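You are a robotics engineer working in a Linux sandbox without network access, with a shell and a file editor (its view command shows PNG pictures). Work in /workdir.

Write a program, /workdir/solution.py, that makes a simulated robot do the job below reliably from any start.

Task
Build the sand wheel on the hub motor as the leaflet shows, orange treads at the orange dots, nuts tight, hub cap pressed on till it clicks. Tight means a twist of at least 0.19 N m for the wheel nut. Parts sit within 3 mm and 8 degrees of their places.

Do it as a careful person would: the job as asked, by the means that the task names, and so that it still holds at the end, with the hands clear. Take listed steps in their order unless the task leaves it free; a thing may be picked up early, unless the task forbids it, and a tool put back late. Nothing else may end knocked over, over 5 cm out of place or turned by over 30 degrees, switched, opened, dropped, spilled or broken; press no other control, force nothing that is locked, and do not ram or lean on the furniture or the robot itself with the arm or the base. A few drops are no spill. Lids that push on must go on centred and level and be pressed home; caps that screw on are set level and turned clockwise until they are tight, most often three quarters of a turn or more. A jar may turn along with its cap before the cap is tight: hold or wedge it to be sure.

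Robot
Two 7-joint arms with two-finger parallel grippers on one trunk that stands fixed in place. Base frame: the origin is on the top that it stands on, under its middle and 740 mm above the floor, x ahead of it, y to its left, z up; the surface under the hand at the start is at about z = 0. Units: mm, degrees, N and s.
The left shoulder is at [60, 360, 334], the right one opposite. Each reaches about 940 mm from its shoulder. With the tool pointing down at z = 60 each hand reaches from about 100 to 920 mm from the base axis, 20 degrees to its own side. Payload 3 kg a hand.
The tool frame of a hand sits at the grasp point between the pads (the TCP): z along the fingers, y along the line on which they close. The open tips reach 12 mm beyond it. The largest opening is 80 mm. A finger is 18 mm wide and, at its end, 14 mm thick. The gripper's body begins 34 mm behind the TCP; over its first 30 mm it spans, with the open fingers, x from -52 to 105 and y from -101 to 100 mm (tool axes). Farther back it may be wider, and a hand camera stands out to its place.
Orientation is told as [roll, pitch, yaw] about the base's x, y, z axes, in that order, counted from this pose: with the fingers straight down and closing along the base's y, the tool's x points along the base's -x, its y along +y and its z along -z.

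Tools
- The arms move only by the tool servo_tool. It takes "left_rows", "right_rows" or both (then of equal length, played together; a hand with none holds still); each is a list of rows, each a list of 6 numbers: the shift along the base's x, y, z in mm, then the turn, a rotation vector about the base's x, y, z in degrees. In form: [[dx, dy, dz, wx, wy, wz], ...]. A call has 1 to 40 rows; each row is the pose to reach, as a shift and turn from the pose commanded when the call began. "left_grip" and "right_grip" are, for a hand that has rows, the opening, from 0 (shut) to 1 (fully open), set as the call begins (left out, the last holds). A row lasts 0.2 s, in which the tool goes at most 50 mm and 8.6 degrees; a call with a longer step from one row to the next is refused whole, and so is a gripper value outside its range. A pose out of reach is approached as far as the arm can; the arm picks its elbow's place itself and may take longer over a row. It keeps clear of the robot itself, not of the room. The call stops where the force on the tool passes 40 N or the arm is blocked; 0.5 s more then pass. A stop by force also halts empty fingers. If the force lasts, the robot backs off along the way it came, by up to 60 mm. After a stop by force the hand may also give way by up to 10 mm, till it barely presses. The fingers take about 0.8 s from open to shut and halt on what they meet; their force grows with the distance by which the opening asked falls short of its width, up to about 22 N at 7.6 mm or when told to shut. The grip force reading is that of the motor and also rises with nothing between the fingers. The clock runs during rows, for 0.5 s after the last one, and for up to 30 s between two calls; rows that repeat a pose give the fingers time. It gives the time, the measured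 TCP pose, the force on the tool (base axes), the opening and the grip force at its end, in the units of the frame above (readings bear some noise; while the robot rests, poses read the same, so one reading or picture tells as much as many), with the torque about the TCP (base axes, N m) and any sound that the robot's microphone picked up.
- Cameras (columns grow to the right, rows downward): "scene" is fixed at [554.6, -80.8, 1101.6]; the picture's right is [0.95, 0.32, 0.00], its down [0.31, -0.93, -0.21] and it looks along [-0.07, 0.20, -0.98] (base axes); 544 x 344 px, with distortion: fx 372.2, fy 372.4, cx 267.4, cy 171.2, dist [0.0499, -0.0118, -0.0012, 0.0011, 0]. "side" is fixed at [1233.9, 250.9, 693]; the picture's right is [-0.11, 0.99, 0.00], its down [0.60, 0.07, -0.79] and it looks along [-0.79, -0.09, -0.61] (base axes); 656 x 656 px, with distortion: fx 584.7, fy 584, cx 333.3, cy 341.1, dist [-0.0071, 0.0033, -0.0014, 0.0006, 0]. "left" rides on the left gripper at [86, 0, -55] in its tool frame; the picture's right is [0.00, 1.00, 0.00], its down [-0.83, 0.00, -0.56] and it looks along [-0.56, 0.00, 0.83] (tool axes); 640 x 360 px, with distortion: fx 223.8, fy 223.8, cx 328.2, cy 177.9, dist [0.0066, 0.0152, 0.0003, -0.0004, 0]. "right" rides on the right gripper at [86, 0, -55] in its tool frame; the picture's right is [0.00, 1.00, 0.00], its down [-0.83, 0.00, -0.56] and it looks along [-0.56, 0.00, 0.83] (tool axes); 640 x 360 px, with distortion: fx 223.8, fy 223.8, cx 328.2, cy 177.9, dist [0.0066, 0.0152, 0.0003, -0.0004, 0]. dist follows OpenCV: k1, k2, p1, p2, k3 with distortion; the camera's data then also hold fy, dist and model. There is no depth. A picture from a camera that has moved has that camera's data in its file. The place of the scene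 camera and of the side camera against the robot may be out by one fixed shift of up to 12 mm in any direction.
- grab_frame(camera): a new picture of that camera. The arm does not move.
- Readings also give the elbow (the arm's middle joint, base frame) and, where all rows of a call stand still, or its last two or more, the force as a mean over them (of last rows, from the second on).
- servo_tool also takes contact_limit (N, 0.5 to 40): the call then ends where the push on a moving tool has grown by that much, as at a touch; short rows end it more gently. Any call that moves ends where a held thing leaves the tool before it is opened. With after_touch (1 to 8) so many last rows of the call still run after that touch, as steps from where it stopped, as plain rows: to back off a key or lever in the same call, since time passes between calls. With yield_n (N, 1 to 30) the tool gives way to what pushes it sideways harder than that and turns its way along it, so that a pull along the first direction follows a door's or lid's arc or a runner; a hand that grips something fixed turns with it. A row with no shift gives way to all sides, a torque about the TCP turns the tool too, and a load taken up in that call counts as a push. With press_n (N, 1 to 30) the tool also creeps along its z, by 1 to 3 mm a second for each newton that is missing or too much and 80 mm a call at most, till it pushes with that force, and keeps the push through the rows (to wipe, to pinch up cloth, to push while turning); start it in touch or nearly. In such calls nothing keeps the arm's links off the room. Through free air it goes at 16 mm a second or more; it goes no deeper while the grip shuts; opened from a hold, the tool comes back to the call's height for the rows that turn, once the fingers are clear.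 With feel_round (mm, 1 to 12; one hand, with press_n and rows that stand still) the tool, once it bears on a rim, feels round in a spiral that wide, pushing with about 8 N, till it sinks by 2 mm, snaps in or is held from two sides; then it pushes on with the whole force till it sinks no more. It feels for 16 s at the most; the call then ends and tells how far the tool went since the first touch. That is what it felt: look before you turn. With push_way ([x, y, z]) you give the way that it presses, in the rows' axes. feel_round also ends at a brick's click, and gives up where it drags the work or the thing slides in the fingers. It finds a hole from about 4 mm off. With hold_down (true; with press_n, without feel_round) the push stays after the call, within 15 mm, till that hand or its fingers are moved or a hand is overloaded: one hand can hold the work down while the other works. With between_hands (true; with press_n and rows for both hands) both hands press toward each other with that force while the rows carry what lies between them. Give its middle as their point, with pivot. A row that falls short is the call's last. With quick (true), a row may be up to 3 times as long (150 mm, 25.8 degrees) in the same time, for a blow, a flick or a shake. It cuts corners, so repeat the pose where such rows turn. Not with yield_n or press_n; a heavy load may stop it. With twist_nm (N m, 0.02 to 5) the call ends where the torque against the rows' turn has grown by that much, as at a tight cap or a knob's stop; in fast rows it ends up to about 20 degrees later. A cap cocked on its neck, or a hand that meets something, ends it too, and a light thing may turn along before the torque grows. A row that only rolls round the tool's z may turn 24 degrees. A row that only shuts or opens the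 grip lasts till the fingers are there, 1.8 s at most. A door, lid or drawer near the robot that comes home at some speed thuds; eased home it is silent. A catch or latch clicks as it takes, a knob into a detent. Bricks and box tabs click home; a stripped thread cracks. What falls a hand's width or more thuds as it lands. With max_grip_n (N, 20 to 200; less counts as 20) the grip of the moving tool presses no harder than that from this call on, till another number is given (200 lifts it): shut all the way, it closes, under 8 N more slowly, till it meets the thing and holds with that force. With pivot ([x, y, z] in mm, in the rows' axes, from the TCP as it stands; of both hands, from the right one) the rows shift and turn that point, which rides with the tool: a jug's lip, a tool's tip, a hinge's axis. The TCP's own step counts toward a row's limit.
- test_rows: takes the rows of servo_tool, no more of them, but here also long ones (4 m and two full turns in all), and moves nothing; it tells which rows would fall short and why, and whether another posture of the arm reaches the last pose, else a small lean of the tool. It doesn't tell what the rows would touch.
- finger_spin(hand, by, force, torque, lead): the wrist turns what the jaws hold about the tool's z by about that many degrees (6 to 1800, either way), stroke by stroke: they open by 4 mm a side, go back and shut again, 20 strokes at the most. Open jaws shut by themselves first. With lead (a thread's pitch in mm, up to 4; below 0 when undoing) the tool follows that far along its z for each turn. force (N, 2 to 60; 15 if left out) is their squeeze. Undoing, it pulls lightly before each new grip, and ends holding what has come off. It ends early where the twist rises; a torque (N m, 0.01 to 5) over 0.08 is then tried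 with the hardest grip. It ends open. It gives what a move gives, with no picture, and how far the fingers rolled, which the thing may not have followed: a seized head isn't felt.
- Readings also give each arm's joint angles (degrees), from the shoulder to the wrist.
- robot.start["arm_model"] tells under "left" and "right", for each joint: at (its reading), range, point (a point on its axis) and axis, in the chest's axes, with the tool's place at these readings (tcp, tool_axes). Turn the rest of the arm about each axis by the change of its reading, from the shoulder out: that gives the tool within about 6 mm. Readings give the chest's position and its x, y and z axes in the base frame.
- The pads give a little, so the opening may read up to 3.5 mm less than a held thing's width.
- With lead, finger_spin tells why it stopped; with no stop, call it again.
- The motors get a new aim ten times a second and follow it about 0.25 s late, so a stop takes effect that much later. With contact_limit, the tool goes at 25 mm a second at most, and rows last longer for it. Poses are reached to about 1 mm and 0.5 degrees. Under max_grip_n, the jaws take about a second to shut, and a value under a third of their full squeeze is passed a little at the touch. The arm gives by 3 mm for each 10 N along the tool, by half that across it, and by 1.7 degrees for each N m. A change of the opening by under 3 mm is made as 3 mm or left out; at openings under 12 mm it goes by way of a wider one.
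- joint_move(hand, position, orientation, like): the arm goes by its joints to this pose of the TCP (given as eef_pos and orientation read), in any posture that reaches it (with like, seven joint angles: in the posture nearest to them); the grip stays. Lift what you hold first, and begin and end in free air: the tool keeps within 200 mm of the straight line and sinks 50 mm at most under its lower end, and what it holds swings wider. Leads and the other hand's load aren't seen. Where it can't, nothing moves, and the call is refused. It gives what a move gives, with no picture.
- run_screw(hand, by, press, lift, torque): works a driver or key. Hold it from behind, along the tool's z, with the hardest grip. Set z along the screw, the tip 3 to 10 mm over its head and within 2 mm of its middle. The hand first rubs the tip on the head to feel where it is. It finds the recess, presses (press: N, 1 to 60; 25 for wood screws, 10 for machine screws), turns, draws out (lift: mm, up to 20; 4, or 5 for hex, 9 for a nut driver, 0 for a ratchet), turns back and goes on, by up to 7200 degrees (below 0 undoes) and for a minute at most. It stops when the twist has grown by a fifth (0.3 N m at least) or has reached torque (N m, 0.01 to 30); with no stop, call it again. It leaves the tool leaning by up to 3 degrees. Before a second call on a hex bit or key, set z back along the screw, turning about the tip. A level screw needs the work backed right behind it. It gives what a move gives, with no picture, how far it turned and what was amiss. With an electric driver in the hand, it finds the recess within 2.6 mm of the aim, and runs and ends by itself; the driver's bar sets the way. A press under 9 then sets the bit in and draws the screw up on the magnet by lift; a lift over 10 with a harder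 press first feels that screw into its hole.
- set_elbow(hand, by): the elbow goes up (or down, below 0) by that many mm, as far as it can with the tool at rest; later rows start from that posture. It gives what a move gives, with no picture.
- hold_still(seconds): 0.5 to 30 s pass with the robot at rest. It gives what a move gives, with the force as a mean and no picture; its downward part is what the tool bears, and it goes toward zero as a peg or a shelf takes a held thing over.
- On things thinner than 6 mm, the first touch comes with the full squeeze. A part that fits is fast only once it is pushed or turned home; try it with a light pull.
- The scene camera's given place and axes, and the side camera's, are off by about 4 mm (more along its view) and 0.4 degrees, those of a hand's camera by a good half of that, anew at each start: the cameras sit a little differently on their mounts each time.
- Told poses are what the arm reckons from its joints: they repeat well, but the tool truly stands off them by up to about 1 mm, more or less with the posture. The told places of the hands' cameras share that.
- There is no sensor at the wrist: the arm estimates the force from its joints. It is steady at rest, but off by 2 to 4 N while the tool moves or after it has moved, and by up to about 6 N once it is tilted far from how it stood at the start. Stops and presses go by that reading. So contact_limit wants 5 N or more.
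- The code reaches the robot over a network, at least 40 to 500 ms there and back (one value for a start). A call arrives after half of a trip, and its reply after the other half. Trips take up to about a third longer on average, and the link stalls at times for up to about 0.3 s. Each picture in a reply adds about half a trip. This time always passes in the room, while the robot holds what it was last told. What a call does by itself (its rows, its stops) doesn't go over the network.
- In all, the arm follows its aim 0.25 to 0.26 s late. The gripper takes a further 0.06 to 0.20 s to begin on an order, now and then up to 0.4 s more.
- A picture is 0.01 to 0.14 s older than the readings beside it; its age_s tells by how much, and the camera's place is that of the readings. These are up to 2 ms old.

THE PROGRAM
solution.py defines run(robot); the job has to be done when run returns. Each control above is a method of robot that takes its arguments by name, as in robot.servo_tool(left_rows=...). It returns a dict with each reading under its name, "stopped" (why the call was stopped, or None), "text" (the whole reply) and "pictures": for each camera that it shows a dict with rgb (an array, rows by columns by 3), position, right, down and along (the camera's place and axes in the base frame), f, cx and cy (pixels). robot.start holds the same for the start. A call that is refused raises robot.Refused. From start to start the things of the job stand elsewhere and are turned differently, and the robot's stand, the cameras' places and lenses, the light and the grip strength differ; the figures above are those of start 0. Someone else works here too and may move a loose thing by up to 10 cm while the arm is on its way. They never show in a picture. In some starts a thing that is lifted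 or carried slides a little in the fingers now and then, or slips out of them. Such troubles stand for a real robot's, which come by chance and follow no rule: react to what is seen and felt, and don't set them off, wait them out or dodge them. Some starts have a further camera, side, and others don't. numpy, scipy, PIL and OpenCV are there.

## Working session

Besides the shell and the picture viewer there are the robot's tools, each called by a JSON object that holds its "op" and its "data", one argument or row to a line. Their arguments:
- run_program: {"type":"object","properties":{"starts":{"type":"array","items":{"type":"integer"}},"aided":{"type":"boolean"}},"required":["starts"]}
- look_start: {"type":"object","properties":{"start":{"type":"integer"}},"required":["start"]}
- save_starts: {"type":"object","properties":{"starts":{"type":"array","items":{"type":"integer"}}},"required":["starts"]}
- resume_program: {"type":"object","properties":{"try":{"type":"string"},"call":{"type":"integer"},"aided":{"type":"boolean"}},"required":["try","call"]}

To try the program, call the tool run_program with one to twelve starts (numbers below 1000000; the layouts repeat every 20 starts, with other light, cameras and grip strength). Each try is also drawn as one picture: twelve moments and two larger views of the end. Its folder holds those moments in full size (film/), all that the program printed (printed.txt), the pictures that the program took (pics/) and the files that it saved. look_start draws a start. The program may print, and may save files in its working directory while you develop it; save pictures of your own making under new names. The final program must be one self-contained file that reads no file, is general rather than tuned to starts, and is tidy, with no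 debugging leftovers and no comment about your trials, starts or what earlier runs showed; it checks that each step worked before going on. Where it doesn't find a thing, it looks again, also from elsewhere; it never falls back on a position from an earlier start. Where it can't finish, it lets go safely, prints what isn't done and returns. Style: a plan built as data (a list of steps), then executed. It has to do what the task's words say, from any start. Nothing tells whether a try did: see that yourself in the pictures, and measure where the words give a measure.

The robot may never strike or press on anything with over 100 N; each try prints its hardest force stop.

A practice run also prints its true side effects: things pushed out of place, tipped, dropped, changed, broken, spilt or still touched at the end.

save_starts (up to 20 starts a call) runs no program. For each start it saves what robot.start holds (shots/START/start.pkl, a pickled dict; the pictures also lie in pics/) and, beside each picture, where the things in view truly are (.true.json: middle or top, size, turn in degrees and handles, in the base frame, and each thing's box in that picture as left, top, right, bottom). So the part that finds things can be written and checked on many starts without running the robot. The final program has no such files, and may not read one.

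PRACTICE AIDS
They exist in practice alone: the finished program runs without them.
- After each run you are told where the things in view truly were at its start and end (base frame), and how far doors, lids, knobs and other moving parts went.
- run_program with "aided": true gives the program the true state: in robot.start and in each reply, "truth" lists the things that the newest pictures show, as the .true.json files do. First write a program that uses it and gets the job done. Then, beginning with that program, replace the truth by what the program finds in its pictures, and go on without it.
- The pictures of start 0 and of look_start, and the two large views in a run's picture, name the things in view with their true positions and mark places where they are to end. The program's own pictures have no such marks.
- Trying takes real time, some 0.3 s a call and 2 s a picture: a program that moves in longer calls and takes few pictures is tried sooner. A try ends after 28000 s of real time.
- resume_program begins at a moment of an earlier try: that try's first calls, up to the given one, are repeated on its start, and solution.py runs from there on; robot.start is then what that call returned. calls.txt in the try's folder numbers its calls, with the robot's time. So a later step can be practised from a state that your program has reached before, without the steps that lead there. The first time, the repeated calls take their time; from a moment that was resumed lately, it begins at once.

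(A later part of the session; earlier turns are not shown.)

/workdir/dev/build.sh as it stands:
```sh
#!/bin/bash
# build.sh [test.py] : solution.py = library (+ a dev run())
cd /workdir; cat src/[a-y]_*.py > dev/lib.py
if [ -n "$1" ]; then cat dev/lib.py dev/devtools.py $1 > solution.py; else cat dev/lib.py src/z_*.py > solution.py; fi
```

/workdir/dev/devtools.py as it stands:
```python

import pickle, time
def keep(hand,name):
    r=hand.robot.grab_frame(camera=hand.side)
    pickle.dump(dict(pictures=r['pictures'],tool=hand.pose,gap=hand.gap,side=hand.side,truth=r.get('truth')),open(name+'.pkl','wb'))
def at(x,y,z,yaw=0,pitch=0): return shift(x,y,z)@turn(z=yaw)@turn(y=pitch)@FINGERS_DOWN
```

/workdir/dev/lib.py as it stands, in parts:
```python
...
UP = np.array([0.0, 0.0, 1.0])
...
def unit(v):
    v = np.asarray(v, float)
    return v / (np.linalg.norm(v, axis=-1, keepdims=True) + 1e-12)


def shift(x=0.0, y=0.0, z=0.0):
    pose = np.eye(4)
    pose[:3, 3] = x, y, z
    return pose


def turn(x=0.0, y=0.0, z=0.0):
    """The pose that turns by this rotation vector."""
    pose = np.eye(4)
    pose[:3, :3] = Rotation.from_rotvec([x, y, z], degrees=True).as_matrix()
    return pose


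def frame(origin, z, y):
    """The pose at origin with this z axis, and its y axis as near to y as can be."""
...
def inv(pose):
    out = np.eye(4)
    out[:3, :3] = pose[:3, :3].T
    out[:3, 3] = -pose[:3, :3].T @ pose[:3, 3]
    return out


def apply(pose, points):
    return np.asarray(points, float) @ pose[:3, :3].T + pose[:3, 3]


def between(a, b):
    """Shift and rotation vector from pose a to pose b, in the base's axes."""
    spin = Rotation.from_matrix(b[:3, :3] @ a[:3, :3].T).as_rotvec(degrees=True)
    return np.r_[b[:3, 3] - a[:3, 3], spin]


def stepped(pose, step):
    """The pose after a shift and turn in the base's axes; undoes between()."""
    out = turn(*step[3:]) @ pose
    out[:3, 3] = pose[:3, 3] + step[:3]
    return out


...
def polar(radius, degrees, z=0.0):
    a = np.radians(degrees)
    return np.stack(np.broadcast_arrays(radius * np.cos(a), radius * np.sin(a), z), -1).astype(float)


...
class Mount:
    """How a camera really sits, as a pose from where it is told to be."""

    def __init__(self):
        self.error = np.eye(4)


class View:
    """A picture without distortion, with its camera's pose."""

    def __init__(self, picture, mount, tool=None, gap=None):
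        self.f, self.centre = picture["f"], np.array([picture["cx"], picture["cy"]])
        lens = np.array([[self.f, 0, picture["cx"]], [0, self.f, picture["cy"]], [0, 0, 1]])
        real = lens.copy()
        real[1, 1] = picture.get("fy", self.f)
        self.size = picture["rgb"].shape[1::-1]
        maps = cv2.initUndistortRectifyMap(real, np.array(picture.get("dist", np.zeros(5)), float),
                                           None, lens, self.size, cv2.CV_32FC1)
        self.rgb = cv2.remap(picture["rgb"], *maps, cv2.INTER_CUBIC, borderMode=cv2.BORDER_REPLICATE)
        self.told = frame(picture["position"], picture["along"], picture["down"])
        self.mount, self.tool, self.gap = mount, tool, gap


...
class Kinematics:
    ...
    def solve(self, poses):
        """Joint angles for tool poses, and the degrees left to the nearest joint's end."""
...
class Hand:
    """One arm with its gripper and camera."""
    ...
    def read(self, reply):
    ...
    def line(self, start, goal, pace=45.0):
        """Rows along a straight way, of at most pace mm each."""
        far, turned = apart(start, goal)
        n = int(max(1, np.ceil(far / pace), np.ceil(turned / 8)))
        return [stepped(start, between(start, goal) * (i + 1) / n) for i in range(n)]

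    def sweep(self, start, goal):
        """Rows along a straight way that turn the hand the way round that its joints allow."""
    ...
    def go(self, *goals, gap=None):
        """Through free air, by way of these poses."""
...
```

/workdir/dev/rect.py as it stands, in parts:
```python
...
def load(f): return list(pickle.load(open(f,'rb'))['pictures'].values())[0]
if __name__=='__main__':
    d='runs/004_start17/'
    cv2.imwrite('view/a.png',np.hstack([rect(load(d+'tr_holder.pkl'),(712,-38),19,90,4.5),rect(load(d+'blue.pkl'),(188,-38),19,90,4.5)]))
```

View /workdir/view/a.png

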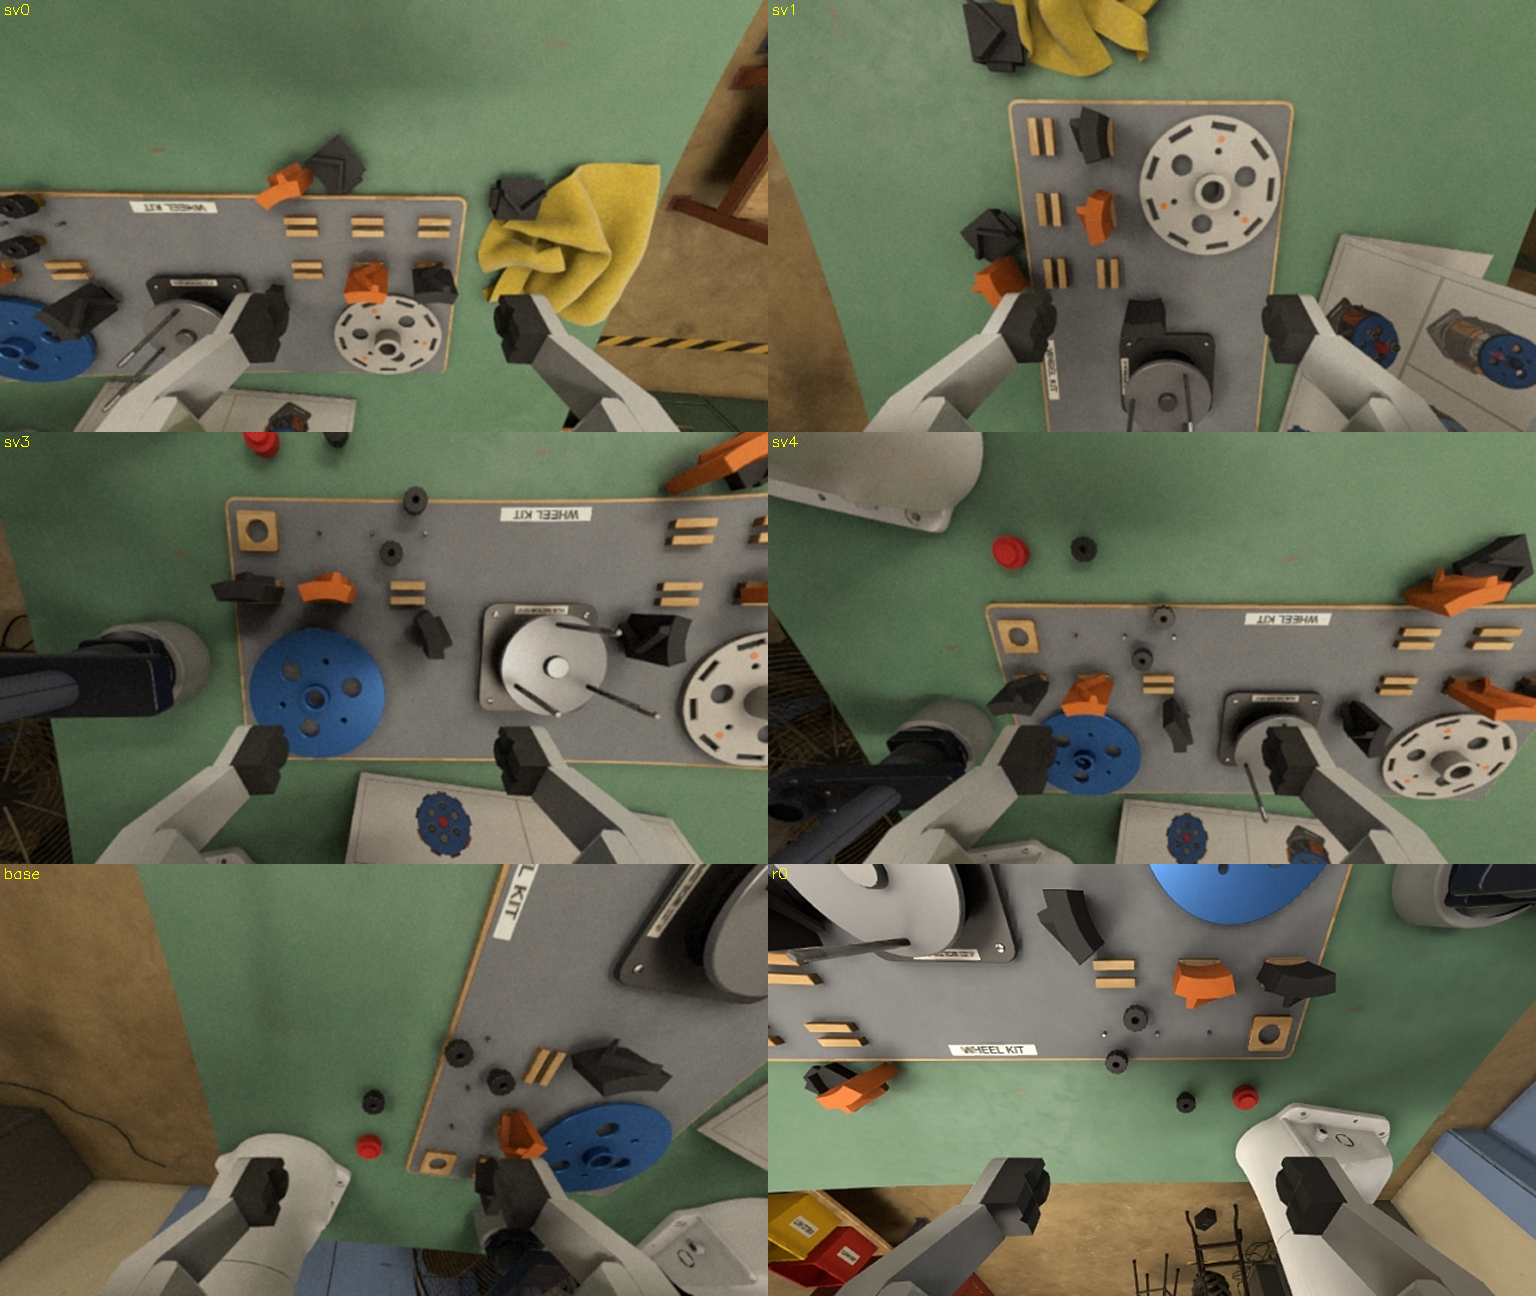

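```bash
cd /workdir; cat > dev/t2.py <<'EOF'
def lean(p,tilt,az,roll):
    z=-(polar(np.sin(np.radians(tilt)),az,np.cos(np.radians(tilt))))
    return frame(p,z,polar(1,az+90))@turn(z=roll)
def run(robot):
    L,R=Hand(robot,'left'),Hand(robot,'right')
    P=[(73,232,18),(33,172,18),(43,138,18),(138,247,18),(170,250,18),(109,227,18)]
    def scan(H,tilts,azs,rolls):
      for p in P:
        out=[];t=time.time()
        for tilt in tilts:
          s=f't{tilt}:'
          for az in azs:
            for roll in rolls:
                G=lean(p,tilt,az,roll); pre=G@shift(z=-50)
                if H.arm.solve([G])[1][0]<1: s+='k'; continue
                rows=H.sweep(H.aim,shift(z=80)@pre)[2::3]+[shift(z=80)@pre,pre,G]
                r=robot.test_rows(**{H.side+'_rows':[between(H.aim,x).tolist() for x in rows]})['text']
                s+='.' if 'every row' in r else 'O' if 'other arm' in r else 'B' if 'body' in r else 'J' if 'joint' in r else 'S' if 'itself' in r else '?'
                if s[-1]=='?': print(r)
            s+=' '
          out.append(s)
        print(H.side,p,'|'.join(out),round(time.time()-t))
    R.go(at(450,-330,420))
    L.go(at(450,250,300,-45))
    scan(L,(30,45,60),(-90,-60,-30),(0,180))
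    L.go(at(500,500,350),at(300,750,400,45),at(60,800,400,90))
    print(L.joints)
    R.go(at(450,-100,350),at(300,50,250,90))
    scan(R,(0,20,35),(-90,-45,0),(0,90,180))
EOF
dev/build.sh dev/t2.py
```

```text
(no output)
```

{"op": "run_program", "data": {
  "starts": [3]
}}

```text
start 3: the program ran to its end; ended at 41 s after 213 calls; force stops 0; side effects: none; picture: runs/008_start3/film.png
truly, at the start (base frame, mm): slotted rim middle [712.0, -38.0, 25.0], turned -160.0 degrees; orange tread middle [687.0, 89.0, 41.0], turned 90.0 degrees; black tread middle [770.0, 89.0, 41.0], turned 90.0 degrees; black tread middle [556.0, 39.0, 40.0], turned -177.0 degrees; orange tread middle [599.0, 212.0, 29.0], turned 114.0 degrees; black tread middle [866.0, 189.0, 15.0], turned 99.0 degrees; black tread middle [655.0, 225.0, 14.0], turned -124.0 degrees; orange tread middle [213.0, 89.0, 41.0], turned 90.0 degrees; black tread middle [322.0, 43.0, 40.0], turned 19.0 degrees; black tread middle [130.0, 89.0, 41.0], turned 90.0 degrees; outer rim middle [188.0, -38.0, 23.0], turned 165.0 degrees; wheel nut middle [302.0, 181.0, 23.0], turned -135.0 degrees; wheel nut middle [277.0, 128.0, 23.0], turned 157.0 degrees; wheel nut middle [218.0, 252.0, 12.0], turned 61.0 degrees; hub cap middle [138.0, 247.0, 12.0], turned -103.0 degrees; hub motor middle [450.0, 10.0, 71.0], turned 180.0 degrees
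truly, at the end (base frame, mm): slotted rim middle [712.0, -38.0, 25.0], turned -160.0 degrees; orange tread middle [687.0, 89.0, 41.0], turned 90.0 degrees; black tread middle [770.0, 89.0, 41.0], turned 90.0 degrees; black tread middle [556.0, 39.0, 40.0], turned -177.0 degrees; orange tread middle [599.0, 212.0, 29.0], turned 114.0 degrees; black tread middle [866.0, 189.0, 15.0], turned 99.0 degrees; black tread middle [655.0, 225.0, 14.0], turned -124.0 degrees; orange tread middle [213.0, 89.0, 41.0], turned 90.0 degrees; black tread middle [322.0, 43.0, 40.0], turned 19.0 degrees; black tread middle [130.0, 89.0, 41.0], turned 90.0 degrees; outer rim middle [188.0, -38.0, 23.0], turned 165.0 degrees; wheel nut middle [302.0, 181.0, 23.0], turned -135.0 degrees; wheel nut middle [277.0, 128.0, 23.0], turned 157.0 degrees; wheel nut middle [218.0, 252.0, 12.0], turned 61.0 degrees; hub cap middle [138.0, 247.0, 12.0], turned -103.0 degrees; hub motor middle [450.0, 10.0, 71.0], turned 180.0 degrees
left (73, 232, 18) t30:kk kk kk |t45:BB BB BB |t60:.J .J BB  5
left (33, 172, 18) t30:.J .J .. |t45:BJ .J .. |t60:BJ BJ ..  6
left (43, 138, 18) t30:.J BJ BB |t45:BJ BJ BB |t60:BJ BB BB  8
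left (138, 247, 18) t30:kk kk kk |t45:BJ .J B. |t60:.J .J ..  4
left (170, 250, 18) t30:kk kk kk |t45:.J .J .. |t60:.J .J ..  4
left (109, 227, 18) t30:kk kk kk |t45:.J .J .. |t60:.J .J ..  4
[-49.  -26.8 -35.5 130.5 -15.8  72.2  13.4]
right (73, 232, 18) t0:OOO kOO OOO |t20:OBB BOB OkO |t35:BB. BkB OkB  11
right (33, 172, 18) t0:BB. k.. BBB |t20:B.B ... BkB |t35:kkk .k. BkB  6
right (43, 138, 18) t0:B.B k.B BB. |t20:BBB BkB .k. |t35:kkk BkB .k.  6
right (138, 247, 18) t0:OOO kOO OOO |t20:kOB BOB BkO |t35:BB. Bk. BkB  10
right (170, 250, 18) t0:OOO kOO OOO |t20:kO. BB. Bk. |t35:.k. .k. .k.  9
right (109, 227, 18) t0:OOO kOO OOO |t20:kkk BO. OkO |t35:BB. Bk. OkO  10
```

```bash
cd /workdir
cat > dev/ov.py <<'EOF'
exec(open('/workdir/dev/lib.py').read())
import pickle
d='runs/005_start17/'
def V(n): return View(list(pickle.load(open(d+n+'.pkl','rb'))['pictures'].values())[0],Mount())
H=np.array([520,20,300.]); zl=unit([0,-1,-1]); zr=unit([0,1,-1])
TL=frame(H,zl,[1,0,0])
TL=TL if TL[:3,0]@zr>0 else TL@turn(z=180)
TR=frame(H-zr*15,zr,zl); TR=TR if TR[0,0]<0 else TR@turn(z=180)
TL2=frame([519.1,19.3,331.5],[0,-1,0],[1,0,0]); TL2=TL2 if TL2[2,0]>0 else TL2@turn(z=180)
def boxes(g):
    return [(-20,20,-101,101,-55,-34),(-31,31,-101,101,-100,-55),(-52,-22,-15,15,-88,-58),(68,105,-16,16,-80,-42),
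            (-9,9,g/2,g/2+14,-8,12),(-10.5,10.5,g/2,g/2+26,-34,-24),(-9,9,-g/2-14,-g/2,-8,12),(-10.5,10.5,-g/2-26,-g/2,-34,-24)]
def draw(v,T,g,crop,sc):
    im=cv2.resize(v.rgb[:,:,::-1],None,fx=sc,fy=sc,interpolation=cv2.INTER_CUBIC)
    for b in boxes(g):
        P=np.array(list(itertools.product(b[0:2],b[2:4],b[4:6])),float); Q=apply(inv(v.told)@T,P); uv=(Q[:,:2]/Q[:,2:]*v.f+v.centre+.5)*sc-.5
        for i in range(8):
            for k in(1,2,4):
                if i&k and Q[i,2]>5 and Q[i^k,2]>5: cv2.line(im,tuple(uv[i].round().astype(int)),tuple(uv[i^k].round().astype(int)),(0,0,255),1)
    x,y=crop; return im[int(y*sc):int(y*sc)+600,int(x*sc):int(x*sc)+800]
cv2.imwrite('view/a.png',np.vstack([np.hstack([draw(V('r0'),TL,52,(270,10),2.8),draw(V('s2'),TL,52,(220,100),3.5)]),np.hstack([draw(V('r3'),TL2,24,(230,30),3.4),draw(V('r2'),TL,52,(250,70),3)])]))
EOF
python3 dev/ov.py
```

```text
(no output)
```

View /workdir/view/a.png

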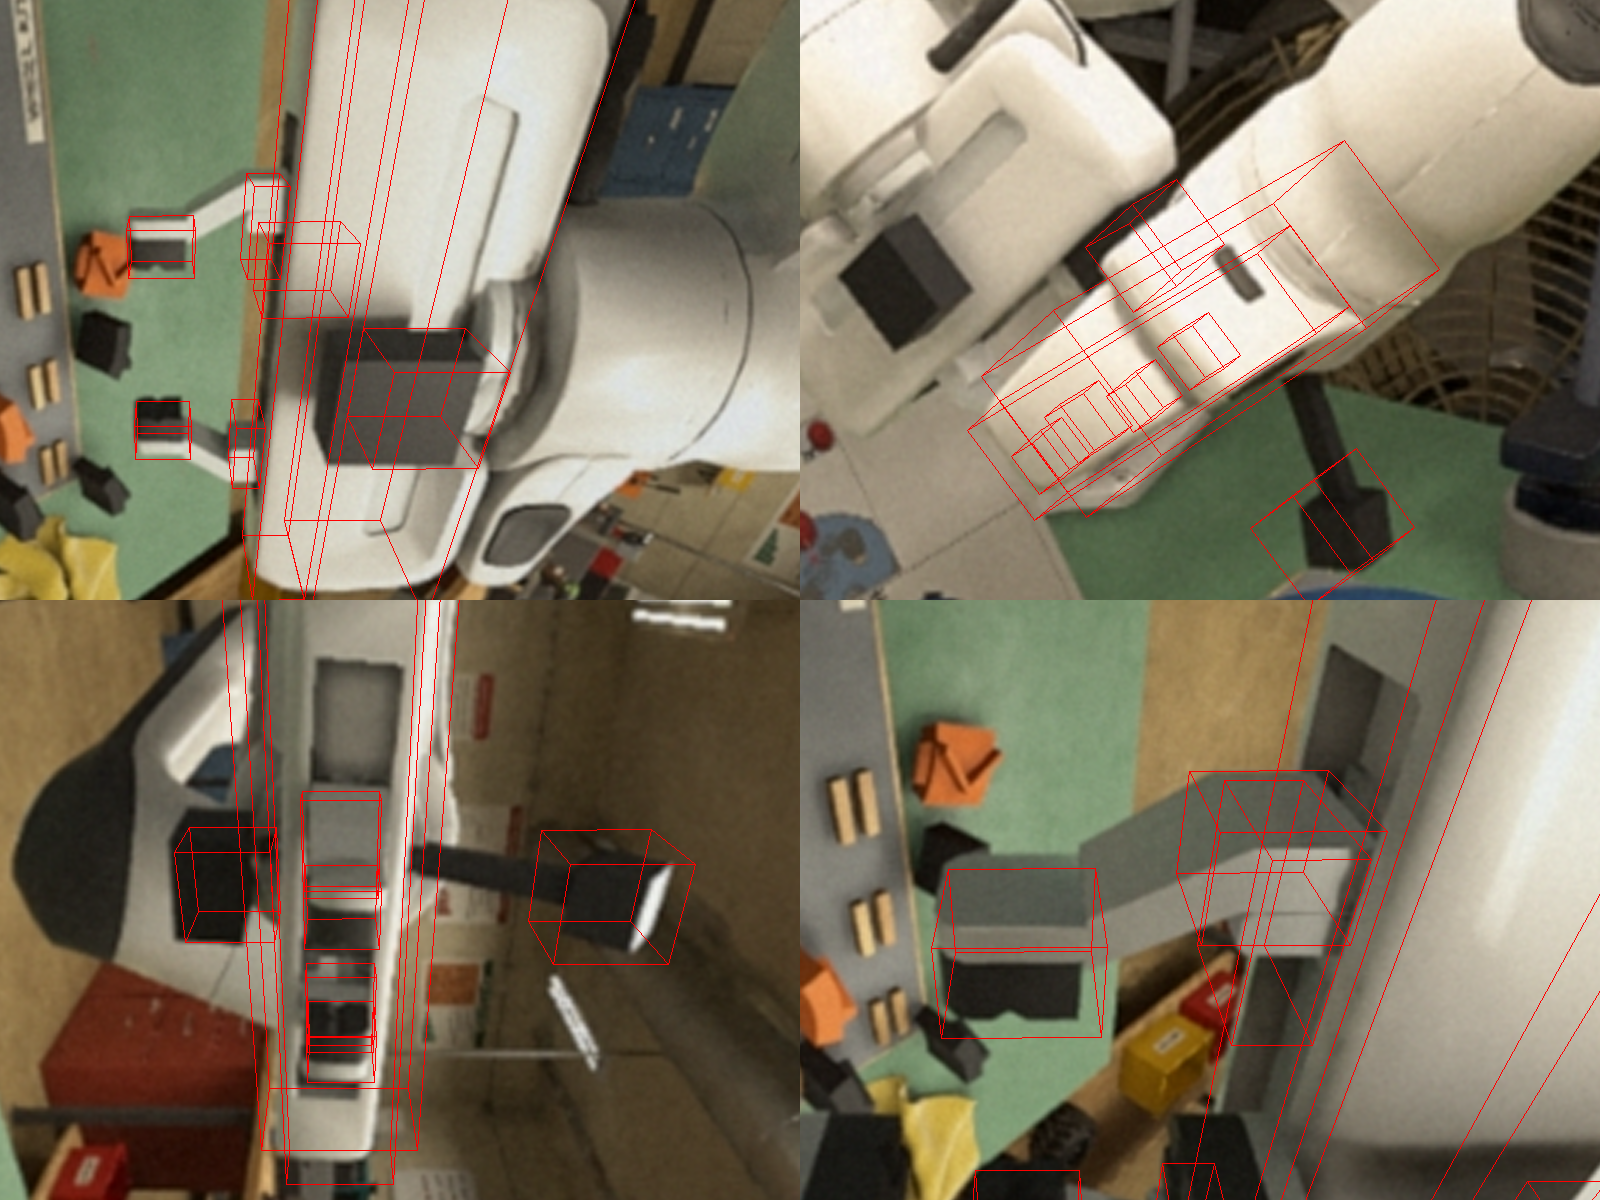

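```bash
cd /workdir; cat > src/b_shapes.py <<'EOF'


# ---------------------------------------------------------------- shapes

def solid(corners):
    """A convex solid as 14 planes (outward normal and offset)."""
    planes = np.unique(ConvexHull(corners).equations.round(4), axis=0)
    return planes[np.arange(14) % len(planes)]


def box(x0, x1, y0, y1, z0, z1):
    return np.array(list(itertools.product((x0, x1), (y0, y1), (z0, z1))), float)


def drum(radius, z0, z1, x=0.0, y=0.0):
    return np.vstack([polar(radius, np.arange(0, 360, 30), z) for z in (z0, z1)]) + [x, y, 0]


def moved(pose, solids):
    return solids @ inv(pose)


def outside(solids, points):
    """How far each point lies outside the nearest of the solids."""
    if not len(solids):
        return np.full(np.shape(points)[:-1], np.inf)
    reach = points @ solids[..., :3].reshape(-1, 3).T + solids[..., 3].ravel()
    return reach.reshape(*reach.shape[:-1], *solids.shape[:2]).max(-1).min(-1)


def hidden(solids, points, eye):
    """Which points the solids hide from the eye."""
    if not len(solids) or not len(points):
        return np.zeros(len(points), bool)
    normals = solids[..., :3].reshape(-1, 3).T
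    height = points @ normals + solids[..., 3].ravel() + 0.4
    rise = (eye - points) @ normals
    crossing = -height / np.where(np.abs(rise) < 1e-9, 1e-9, rise)
    form = (len(points), *solids.shape[:2])
    enter = np.where(rise < 0, crossing, 0.0).reshape(form).max(2)
    leave = np.where(rise >= 0, crossing, 1.0).reshape(form).min(2)
    return (leave > np.maximum(enter, 0)).any(1)


def edges_of(rings, pitch=2.5):
    """Points on the edges of a skin over stacked rings: place, direction, both faces' normals."""
    rings = np.asarray(rings, float)
    ahead = np.roll(rings, -1, 1)
    sides = unit(np.cross(ahead[1:] - rings[:-1], rings[1:] - ahead[:-1]))
    caps = [unit(np.cross(r, np.roll(r, -1, 0)).sum(0)) + 0 * r for r in (rings[0], rings[-1])]
    faces = np.concatenate([-caps[0][None], sides, caps[1][None]])
    rows = []
    for starts, ends, one, other in ((rings, ahead, faces[:-1], faces[1:]),
                                     (rings[:-1], rings[1:], sides, np.roll(sides, 1, 1))):
        for a, b, n, m in zip(*(x.reshape(-1, 3) for x in (starts, ends, one, other))):
            count = max(1, round(np.linalg.norm(b - a) / pitch))
            rows += [[a + (b - a) * (i + 0.5) / count, unit(b - a), n, m] for i in range(count)]
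    return np.array(rows)


def lathe(profile, x=0.0, y=0.0, sides=36):
    """Edges of a turned body; the profile (radius, z) runs up its outside, then inward."""
    around = np.arange(sides) * 360 / sides
    return edges_of([polar(r, around, z) + [x, y, 0] for r, z in profile])


def outline(corners, pitch=2.5):
    """Edges of a mark or a hole in a level face."""
    corners = np.asarray(corners, float)
    rows = []
    for a, b in zip(corners, np.roll(corners, -1, 0)):
        count = max(1, round(np.linalg.norm(b - a) / pitch))
        rows += [[a + (b - a) * (i + 0.5) / count, unit(b - a), UP, 0 * UP] for i in range(count)]
    return np.array(rows)


def circle(radius, centre):
    sides = int(np.clip(radius * 2.5, 14, 120))
    radius /= np.cos(np.pi / sides)
    return outline(polar(radius, np.arange(sides) * 360 / sides) + centre, 99)


class Shape:
    """A part as its edges, which the cameras see, and as convex blocks, which fill it."""

    def __init__(self, edges, blocks):
        self.points, self.tangents, self.one, self.other = np.concatenate(edges).transpose(1, 0, 2)
        self.sharp = np.sum(self.one * self.other, 1) < 0.85
        self.blocks = blocks
        self.solids = np.array([solid(block) for block in blocks])

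    def seen(self, eye):
        """Which edge points show to an eye in the part's frame."""
        sight = unit(eye - self.points)
        one, other = np.sum(self.one * sight, 1), np.sum(self.other * sight, 1)
        shown = np.where(self.sharp, np.maximum(one, other) > 0.03, one * other < 0)
        shown[shown] = ~hidden(self.solids, self.points[shown], eye)
        return shown
EOF
cat > src/c_view.py <<'EOF'


# ---------------------------------------------------------------- pictures

class Mount:
    """How a camera really sits, as a pose from where it is told to be."""

    def __init__(self):
        self.error = np.eye(4)


def sample(image, uv):
    """The image at these (column, row) places, of any array form."""
    flat = np.asarray(uv, np.float32).reshape(-1, 2)
    padded = np.zeros((len(flat) // 1000 + 1, 1000, 2), np.float32)
    padded.reshape(-1, 2)[:len(flat)] = flat
    values = cv2.remap(image, padded, None, cv2.INTER_LINEAR, borderMode=cv2.BORDER_REPLICATE)
    return values.reshape(-1, *image.shape[2:])[:len(flat)].reshape(*uv.shape[:-1], *image.shape[2:])


class View:
    """A picture without distortion, with its camera's pose."""

    def __init__(self, picture, mount, tool=None, gap=None):
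        self.f, self.centre = picture["f"], np.array([picture["cx"], picture["cy"]])
        lens = np.array([[self.f, 0, picture["cx"]], [0, self.f, picture["cy"]], [0, 0, 1]])
        real = lens.copy()
        real[1, 1] = picture.get("fy", self.f)
        self.size = np.array(picture["rgb"].shape[1::-1])
        maps = cv2.initUndistortRectifyMap(real, np.array(picture.get("dist", np.zeros(5)), float),
                                           None, lens, tuple(self.size), cv2.CV_32FC1)
        self.rgb = cv2.remap(picture["rgb"], *maps, cv2.INTER_CUBIC, borderMode=cv2.BORDER_REPLICATE)
        self.soft = cv2.GaussianBlur(self.rgb.astype(np.float32), (0, 0), 0.6)
        self.told = frame(picture["position"], picture["along"], picture["down"])
        self.mount, self.tool, self.gap = mount, tool, gap
        self.screens = np.zeros((0, 14, 4)) if tool is None else moved(tool, gripper(gap))

    @property
    def pose(self):
        return self.told @ self.mount.error

    @property
    def eye(self):
        return self.pose[:3, 3]

    def project(self, points):
        local = apply(inv(self.pose), points)
        return local[..., :2] / np.maximum(local[..., 2:], 1.0) * self.f + self.centre

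    def inside(self, uv, border=3):
        return ((uv > border) & (uv < self.size - 1 - border)).all(-1)

    def edge_offsets(self, uv, normals, reach):
        """Along each normal: how many pixels off the likeliest edge is, and how plain it is."""
        steps = np.arange(-np.ceil(reach) - 2, np.ceil(reach) + 2.1, 0.5)
        line = uv[:, None] + steps[:, None] * normals[:, None]
        beside = normals[:, None, ::-1] * [-1.2, 1.2]
        colours = sum(sample(self.soft, line + k * beside) for k in (-1, 0, 1)) / 3
        change = np.linalg.norm(colours[:, 2:] - colours[:, :-2], axis=2)
        level = colours[:, 1:-1].mean(2)
        plain = change / (change + 4 + 0.07 * level)
        peak = (change[:, 1:-1] >= change[:, :-2]) & (change[:, 1:-1] > change[:, 2:])
        merit = peak * plain[:, 1:-1] ** 2 * np.exp(-0.5 * (steps[2:-2] / reach) ** 2)
        rows, best = np.arange(len(uv)), merit.argmax(1) + 1
        before, top, after = (change[rows, best + k] for k in (-1, 0, 1))
        fine = np.clip(0.5 * (before - after) / np.minimum(before - 2 * top + after, -1e-6), -1, 1)
        return steps[best + 1] + 0.5 * fine, plain[rows, best] * (merit.max(1) > 0)

    def match(self, shape, pose, reach, screens=()):
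        """The shape's visible edge points, their normals in the picture and the edges found."""
        eye = self.eye
        shown = shape.seen(apply(inv(pose), eye))
        points = apply(pose, shape.points[shown])
        uv = self.project(points)
        along = self.project(points + 0.5 * shape.tangents[shown] @ pose[:3, :3].T) - uv
        scale = self.f / np.linalg.norm(points - eye, axis=1)
        keep = self.inside(uv) & (np.linalg.norm(along, axis=1) > 0.12 * scale)
        keep &= ~hidden(self.screens, points, eye) & ~hidden(screens, points, eye)
        normals = unit(along[keep])[:, ::-1] * [-1, 1]
        if not keep.any():
            return points[keep], normals, np.zeros(0), np.zeros(0)
        return points[keep], normals, *self.edge_offsets(uv[keep], normals, reach)

    def slopes(self, points, normals):
        """Pixels along each normal for each mm that its point moves, in the camera's axes."""
        local = apply(inv(self.pose), points)
        depth = local[:, 2:]
        return local, np.c_[normals, -np.sum(normals * local[:, :2], 1) / depth[:, 0]] * self.f / depth


def finger_blocks(gap):
    """Both fingers in the tool's frame."""
    finger = np.vstack([box(-9, 9, 0, 14, 11, 12), box(-10.5, 10.5, 0, 26, -34, -24)])
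    return [(finger + [0, gap / 2, 0]) * [1, side, 1] for side in (1, -1)]


def gripper(gap):
    """The hand as solids in the tool's frame: the two fingers first."""
    return np.array([solid(block) for block in finger_blocks(gap)])


def fit(shape, pose, views, reaches=(5, 3, 2, 1.5, 1, 1), give=(30, 30), screens=()):
    """Shift and turn a shape until its edges lie on those in the views.

    give holds how far (mm, degrees) it is expected to stray, as two or as six numbers.
    Returns the pose and the share of its edges that were found there."""
    start = pose
    stiff = np.diag(np.repeat(give, 6 // len(give)) ** -2.0)
    for reach in reaches:
        slopes, offsets, weights = [], [], []
        for view in views:
            points, normals, offset, plain = view.match(shape, pose, reach, screens)
            pull = view.slopes(points, normals)[1] @ view.pose[:3, :3].T
            slopes.append(np.c_[pull, np.radians(np.cross(points - pose[:3, 3], pull))])
            offsets.append(offset)
            weights.append(plain ** 2)
        slope, offset, weight = (np.concatenate(x) for x in (slopes, offsets, weights))
        step = np.zeros(6)
        for _ in range(3):
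            trust = 0.3 * weight / (1 + ((offset - slope @ step) / (0.5 * reach)) ** 2) / reach ** 2
            step = np.linalg.solve(slope.T * trust @ slope + stiff,
                                   slope.T * trust @ offset - stiff @ between(start, pose))
        pose = stepped(pose, step)
    found = np.sqrt(weight) * np.exp(-0.5 * ((offset - slope @ step) / 0.8) ** 2)
    return pose, found.sum() / (len(found) + 10)
EOF
cat > dev/meas.py <<'EOF'
exec(open('/workdir/dev/lib.py').read())
import pickle
from scipy.optimize import least_squares
np.set_printoptions(precision=2,suppress=True,linewidth=170)
def loadv(f,mount):
    r=pickle.load(open(f,'rb')); v=View(list(r['pictures'].values())[0],mount,r.get('tool'),r.get('gap'))
    v.truth=r.get('truth'); return v
def overlay(v,items,sc=3,half=(90,75),centre=None,col=(0,255,255)):
    c=v.project(items[0][1][:3,3] if centre is None else np.array(centre,float))
    M=np.array([[sc,0,-(c[0]-half[0])*sc],[0,sc,-(c[1]-half[1])*sc]])
    im=cv2.warpAffine((255*(v.rgb[:,:,::-1]/255.)**0.7).astype(np.uint8),M,(int(2*half[0]*sc),int(2*half[1]*sc)),flags=cv2.INTER_CUBIC)
    for sh,T in items:
        P=apply(T,sh.points[sh.seen(apply(inv(T),v.eye))])
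        for u in v.project(P)@M[:,:2].T+M[:,2]: cv2.circle(im,tuple(np.round(u).astype(int)),1 if sc>=3 else 0,col,-1)
    return im
def grid(ims,cols,f='view/a.png'):
    ims=list(ims)
    while len(ims)%cols: ims.append(ims[0]*0)
    cv2.imwrite(f,np.vstack([np.hstack(ims[i:i+cols]) for i in range(0,len(ims),cols)]))
def measure(build,par,obs,free,reaches=(5,4,3,2,1.5,1,1,1),vs=(0.5,0.08),ms=(2.5,.3)):
    """obs: list of [pose, views]; fits shape params, poses, mounts, per view jitter"""
    par=dict(par); views=list({id(v):v for o in obs for v in o[1]}.values()); mounts=list({id(v.mount):v.mount for v in views}.values())
    told0=[v.told.copy() for v in views]; jit=np.zeros((len(views),6)); me=np.array([between(np.eye(4),m.error) for m in mounts])
    vi={id(v):i for i,v in enumerate(views)}; mi={id(m):i for i,m in enumerate(mounts)}
    for reach in reaches:
        sh=build(**par); dP=[]
        for k in free:
            s2=build(**{**par,k:par[k]+1e-4}); dP.append((s2.points-sh.points)/1e-4 if len(s2.points)==len(sh.points) else 0*sh.points)
        dP=np.array(dP).reshape(len(free),len(sh.points),3); tree=cKDTree(sh.points)
        n=len(free)+6*(len(obs)+len(mounts)+len(views)); A=[];b=[];w=[]
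        for oi,(T,vv) in enumerate(obs):
            for v in vv:
                P,N,off,pl=v.match(sh,T,reach); idx=tree.query(apply(inv(T),P))[1]
                loc,g=v.slopes(P,N); G=g@v.pose[:3,:3].T; J=np.zeros((len(P),n))
                J[:,:len(free)]=np.einsum('knc,nc->nk',dP[:,idx],G@T[:3,:3])
                k=len(free)+6*oi; J[:,k:k+6]=np.c_[G,np.radians(np.cross(P-T[:3,3],G))]
                cam=-np.c_[g,np.radians(np.cross(loc,g))]
                k=len(free)+6*(len(obs)+mi[id(v.mount)]); J[:,k:k+6]=cam
                k=len(free)+6*(len(obs)+len(mounts)+vi[id(v)]); J[:,k:k+6]=cam
                A.append(J);b.append(off);w.append(pl**2)
        A,b,w=np.vstack(A),np.concatenate(b),np.concatenate(w)
        S=np.r_[[1/3.**2]*len(free),[1/20.**2]*6*len(obs),np.tile(np.repeat(ms,3)**-2.,len(mounts)),np.tile(np.repeat(vs,3)**-2.,len(views))]
        x0=np.r_[np.zeros(len(free)+6*len(obs)),me.ravel(),jit.ravel()]; x=np.zeros(n)
        for _ in range(4):
            t=w/(1+((b-A@x)/(0.4*reach))**2)/reach**2
            x=np.linalg.solve(A.T*t@A+np.diag(S),A.T*t@b-S*x0)
        for i,k in enumerate(free): par[k]+=x[i]
        x2=x[len(free):].reshape(-1,6)
        for i,o in enumerate(obs): o[0]=stepped(o[0],x2[i])
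        me+=x2[len(obs):len(obs)+len(mounts)]; jit+=x2[len(obs)+len(mounts):]
        for m,e in zip(mounts,me): m.error=stepped(np.eye(4),e)
        for v,t0,e in zip(views,told0,jit): v.told=t0@stepped(np.eye(4),e)
    print('median res',np.median(np.abs(b-A@x)).round(2),{k:round(float(v),2) for k,v in par.items()}); print('mounts',me,'\njitter rms',jit.std(0))
    return par
EOF
cat > dev/m1.py <<'EOF'
exec(open('/workdir/dev/meas.py').read())
def tread(ri=62,ro=78,half=19.5,h=25,tx=0,tt=3,tw=13,tl=8,rc=16.5,ey=-17,ey2=-11,ez=19,ez2=24,ay=17,ai=9.5,rcb=0):
    a=np.linspace(-half,half,7); c=np.array([70.5,0,0])
    ring=np.vstack([polar(ro,a),polar(ri,a[::-1])])-c
    body=[ring+[0,0,z] for z in(-h,h)]
    tab=[np.array([[tx-tt,-tw,z],[tx+tt,-tw,z],[tx+tt,tw,z],[tx-tt,tw,z]]) for z in(-h-tl,-h)]
    V=np.array([[ay,0],[ey2,ez2],[ey,ez],[ai,0],[ey,-ez],[ey2,-ez2]],float)
    foot=np.c_[np.sqrt(ro**2-V[:,0]**2)-70.5,V]; crest=np.c_[rc-rcb*V[:,0]**2/100,V]
    blocks=[np.vstack([b[[i,i+2,11-i,13-i]] for b in body]) for i in(0,2,4)]+[np.vstack(tab)]
    blocks+=[np.vstack([crest[k],np.c_[[4]*4,V[k]]]) for k in([0,1,2,3],[3,4,5,0])]
    return Shape([edges_of(body),edges_of(tab),edges_of([foot,crest])],blocks)
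import inspect
par={k:float(v.default) for k,v in inspect.signature(tread).parameters.items()}
m=Mount(); d='runs/004_start17/'
vs=[loadv(d+n+'.pkl',m) for n in('tr_ly','tr_ly2','tr_ly3','tr_ly4')]
T=frame([602,234,11.5],polar(1,71),polar(1,-19))
print(T)
T,s=fit(tread(),T,vs,(8,8,6,5,4,3))
v2=[loadv(d+n+'.pkl',m) for n in('rim_obl','tr_holder','tr_holder2')]
T2,s=fit(tread(),shift(687,86,45.5)@turn(z=90),v2[:1]+v2[2:],(8,8,6,5,4,3))
obs=[[T,vs]]
par=measure(tread,par,obs,list(par))
print(obs[0][0])
grid([overlay(v,[(tread(**par),obs[0][0])],4,(85,75)) for v in vs],2)
EOF
dev/build.sh /dev/null; python3 dev/m1.py
```

```text
[[ -0.     0.95   0.33 602.  ]
 [  0.    -0.33   0.95 234.  ]
 [  1.     0.     0.    11.5 ]
 [  0.     0.     0.     1.  ]]
median res 0.19 {'ri': 59.89, 'ro': 75.45, 'half': 20.13, 'h': 24.65, 'tx': -1.54, 'tt': 0.03, 'tw': 12.85, 'tl': 7.62, 'rc': 14.24, 'ey': -15.28, 'ey2': -9.35, 'ez': 23.86, 'ez2': 23.67, 'ay': 15.12, 'ai': 9.41, 'rcb': 0.61}
mounts [[1.28 0.31 0.05 0.03 0.04 0.03]] 
jitter rms [0.13 0.1  0.19 0.01 0.01 0.  ]
[[ -0.     0.94   0.33 602.04]
 [  0.    -0.33   0.94 234.02]
 [  1.     0.    -0.    14.39]
 [  0.     0.     0.     1.  ]]
```

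View /workdir/view/a.png

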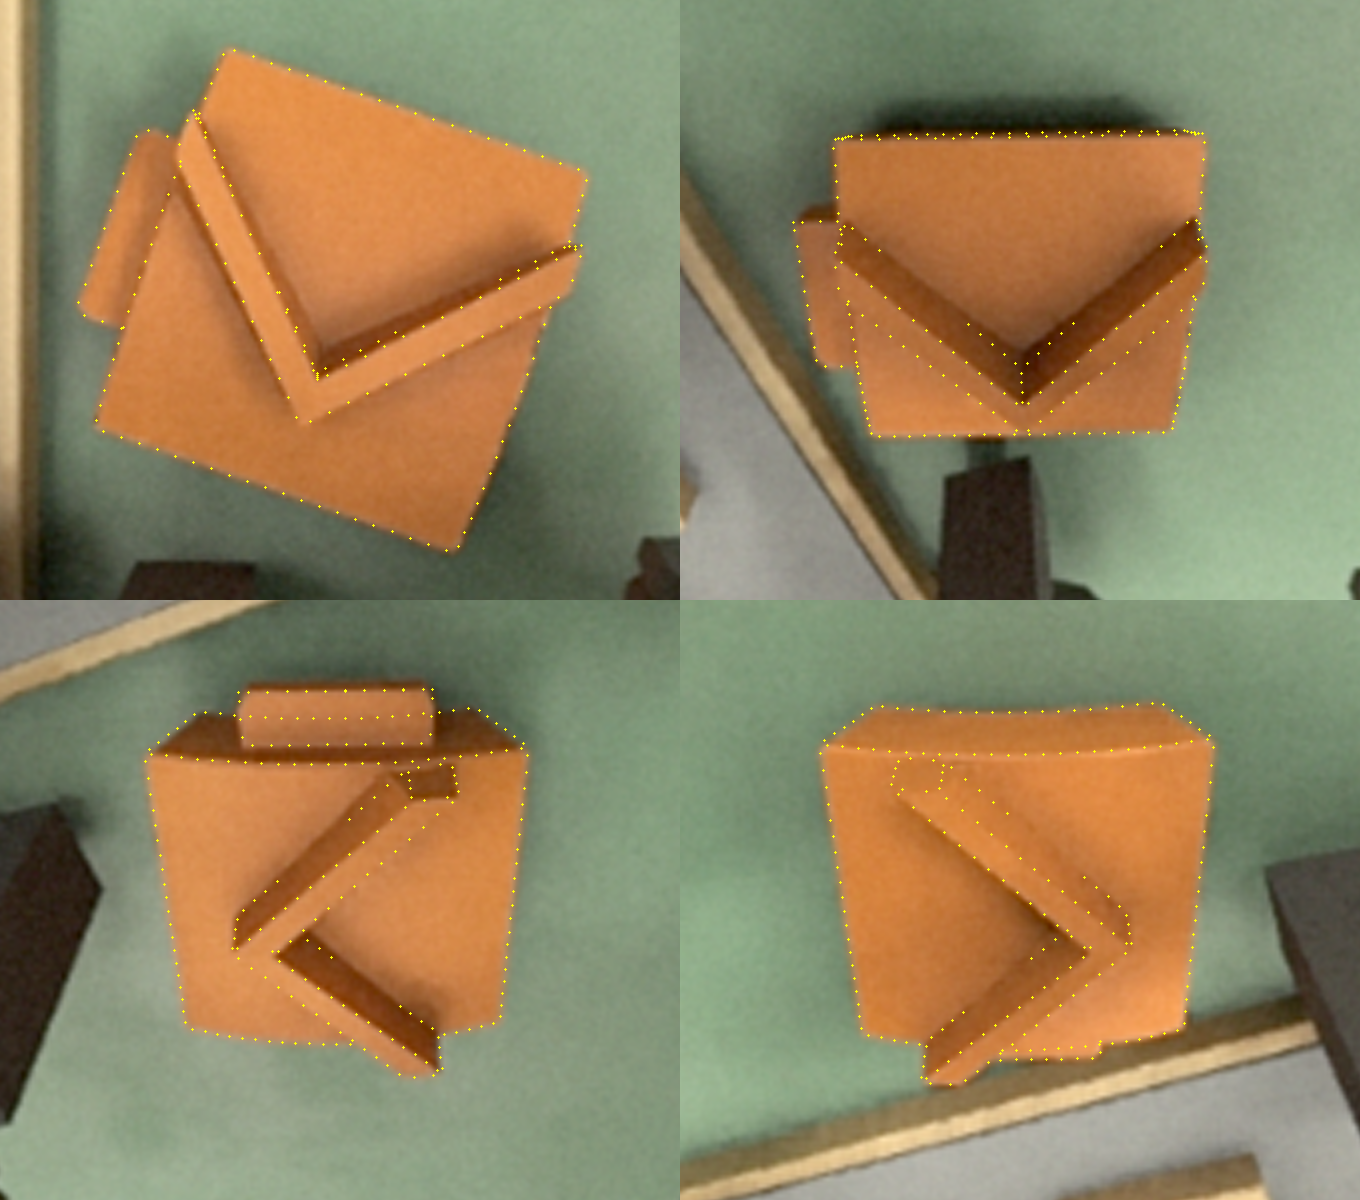

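```bash
cd /workdir; python3 - <<'EOF'
s=open('dev/m1.py').read().split('import inspect')[0]
s+='''
import inspect
def defaults(f): return {k:float(v.default) for k,v in inspect.signature(f).parameters.items()}
def slotted(R=82,sr=70.5,sw=13.5,st=3.8,hr=44,h=3.8,br=44,b=12,dr=57,d=4,bo=20,bi=12,bh=20,t=8):
    e=[lathe([(R,-t),(R,0)],sides=120),lathe([(bo,0),(bo,bh),(bi,bh),(bi,bh-.01)])]
    e+=[outline(apply(turn(z=a),[[sr-st,-sw,0],[sr+st,-sw,0],[sr+st,sw,0],[sr-st,sw,0]])) for a in range(0,360,40)]
    for a in(0,120,240): e+=[circle(h,polar(hr,a)),circle(b,polar(br,a+60)),circle(d,polar(dr,a))]
    return Shape(e,[drum(bo,0,bh)])
def blue(R=82,hr=44,h=3.8,br=44,b=12,bo=16,bi=11.5,bh=15,t=8):
    e=[lathe([(R,-t),(R,0)],sides=120),lathe([(bo,0),(bo,bh),(bi,bh),(bi,bh-.01)])]
    for a in(0,120,240): e+=[circle(h,polar(hr,a)),circle(b,polar(br,a+60))]
    return Shape(e,[drum(bo,0,bh)])
def motor(fr=54,fz=38,sr=44,s=3,top=118,pr=11,pz=46,pl=65,pt=6):
    e=[lathe([(fr,fz-6),(fr,fz)],sides=90),lathe([(pr,fz),(pr,pz)]),outline([[-pl,-pl,pt],[pl,-pl,pt],[pl,pl,pt],[-pl,pl,pt]])]
    for a in(0,120,240): e+=[lathe([(s,fz),(s,top)],*polar(sr,a)[:2],sides=16)]
    return Shape(e,[drum(fr,10,fz)])
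if __name__=='__main__':
  m=Mount(); d='runs/004_start17/'
  LV=lambda *ns:[loadv(d+n+'.pkl',m) for n in ns]
  ims=[]
  obs=[[shift(712,-38,19)@turn(z=110),LV('rim_obl','tr_holder','tr_holder2','over1')]]
  p=defaults(slotted); p=measure(slotted,p,obs,[k for k in p if k!='R']); print(obs[0][0][:3]); ims+=[overlay(v,[(slotted(**p),obs[0][0])],2,(150,130)) for v in obs[0][1][:2]]
  obs=[[shift(188,-38,19)@turn(z=75),LV('blue','blue2','over2','mot_obl')]]
  p=defaults(blue); p=measure(blue,p,obs,[k for k in p if k!='R']); print(obs[0][0][:3]); ims+=[overlay(v,[(blue(**p),obs[0][0])],2,(150,130)) for v in obs[0][1][1:2]]
  obs=[[shift(450,10,11)@turn(z=90),LV('mot_top','mot_obl','over1','over2')]]
  p=defaults(motor); p=measure(motor,p,obs,[k for k in p if k not in('pl','pt')]); print(obs[0][0][:3]); ims+=[overlay(v,[(motor(**p),obs[0][0])],2,(150,130),(450,10,60)) for v in obs[0][1][:2]]
  obs=[[frame([602,234,12],polar(1,71),polar(1,-19)),LV('tr_ly','tr_ly2','tr_ly3','tr_ly4')],[shift(687,86,45.5)@turn(z=90),LV('rim_obl','tr_holder2','over1')]]
  p=defaults(tread); p.update(ri=62.5,ro=78,half=19.45,h=24.65,rc=16.8,ey=-15.3,ey2=-9.4,ez=23.8,ez2=23.8,ay=15.1,ai=9.4,rcb=.6)
  p=measure(tread,p,obs,[k for k in p if k not in('ro','tt')],(4,3,2,1.5,1,1)); print(obs[0][0][:3],obs[1][0][:3]);ims+=[overlay(v,[(tread(**p),obs[1][0])],2,(150,130)) for v in obs[1][1][1:2]]
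  grid(ims,3)
'''
open('dev/m2.py','w').write(s)
EOF
python3 dev/m2.py
```

```text
median res 0.17 {'R': 82.0, 'sr': 70.98, 'sw': 13.45, 'st': 3.4, 'hr': 44.04, 'h': 3.38, 'br': 43.1, 'b': 11.93, 'dr': 57.7, 'd': 3.89, 'bo': 19.55, 'bi': 12.47, 'bh': 19.97, 't': -0.21}
mounts [[ 0.02 -0.04 -1.27 -0.2   0.14 -0.05]] 
jitter rms [0.12 0.11 0.12 0.02 0.03 0.01]
[[ -0.34  -0.94  -0.   711.81]
 [  0.94  -0.34   0.   -38.91]
 [ -0.     0.     1.    17.51]]
median res 0.27 {'R': 82.0, 'hr': 43.83, 'h': 3.48, 'br': 42.86, 'b': 12.1, 'bo': 16.18, 'bi': 11.57, 'bh': 11.44, 't': 8.87}
mounts [[ 0.05 -0.05 -1.2  -0.17  0.17 -0.13]] 
jitter rms [0.22 0.16 0.23 0.01 0.01 0.  ]
[[  0.26  -0.97   0.01 186.56]
 [  0.97   0.26   0.   -38.28]
 [ -0.     0.     1.    20.7 ]]
median res 0.31 {'fr': 54.9, 'fz': 40.69, 'sr': 44.1, 's': 2.89, 'top': 114.04, 'pr': 11.14, 'pz': 40.25, 'pl': 65.0, 'pt': 6.0}
mounts [[ 0.91 -0.24 -0.88 -0.15  0.05 -0.03]] 
jitter rms [0.04 0.18 0.2  0.03 0.01 0.01]
[[  0.    -1.     0.   448.9 ]
 [  1.     0.     0.     9.62]
 [ -0.     0.     1.    14.3 ]]
median res 0.21 {'ri': 61.9, 'ro': 78.0, 'half': 19.5, 'h': 24.76, 'tx': -1.88, 'tt': 3.0, 'tw': 12.9, 'tl': 7.62, 'rc': 16.64, 'ey': -15.35, 'ey2': -9.25, 'ez': 24.0, 'ez2': 23.7, 'ay': 15.25, 'ai': 9.52, 'rcb': 0.48}
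mounts [[ 1.22  0.28 -0.98 -0.09  0.07 -0.15]] 
jitter rms [0.12 0.15 0.12 0.01 0.01 0.  ]
[[ -0.     0.95   0.33 602.05]
 [  0.    -0.33   0.95 234.02]
 [  1.     0.    -0.    12.32]] [[  0.    -1.     0.01 686.66]
 [  1.     0.     0.    87.45]
 [ -0.     0.01   1.    44.45]]
```

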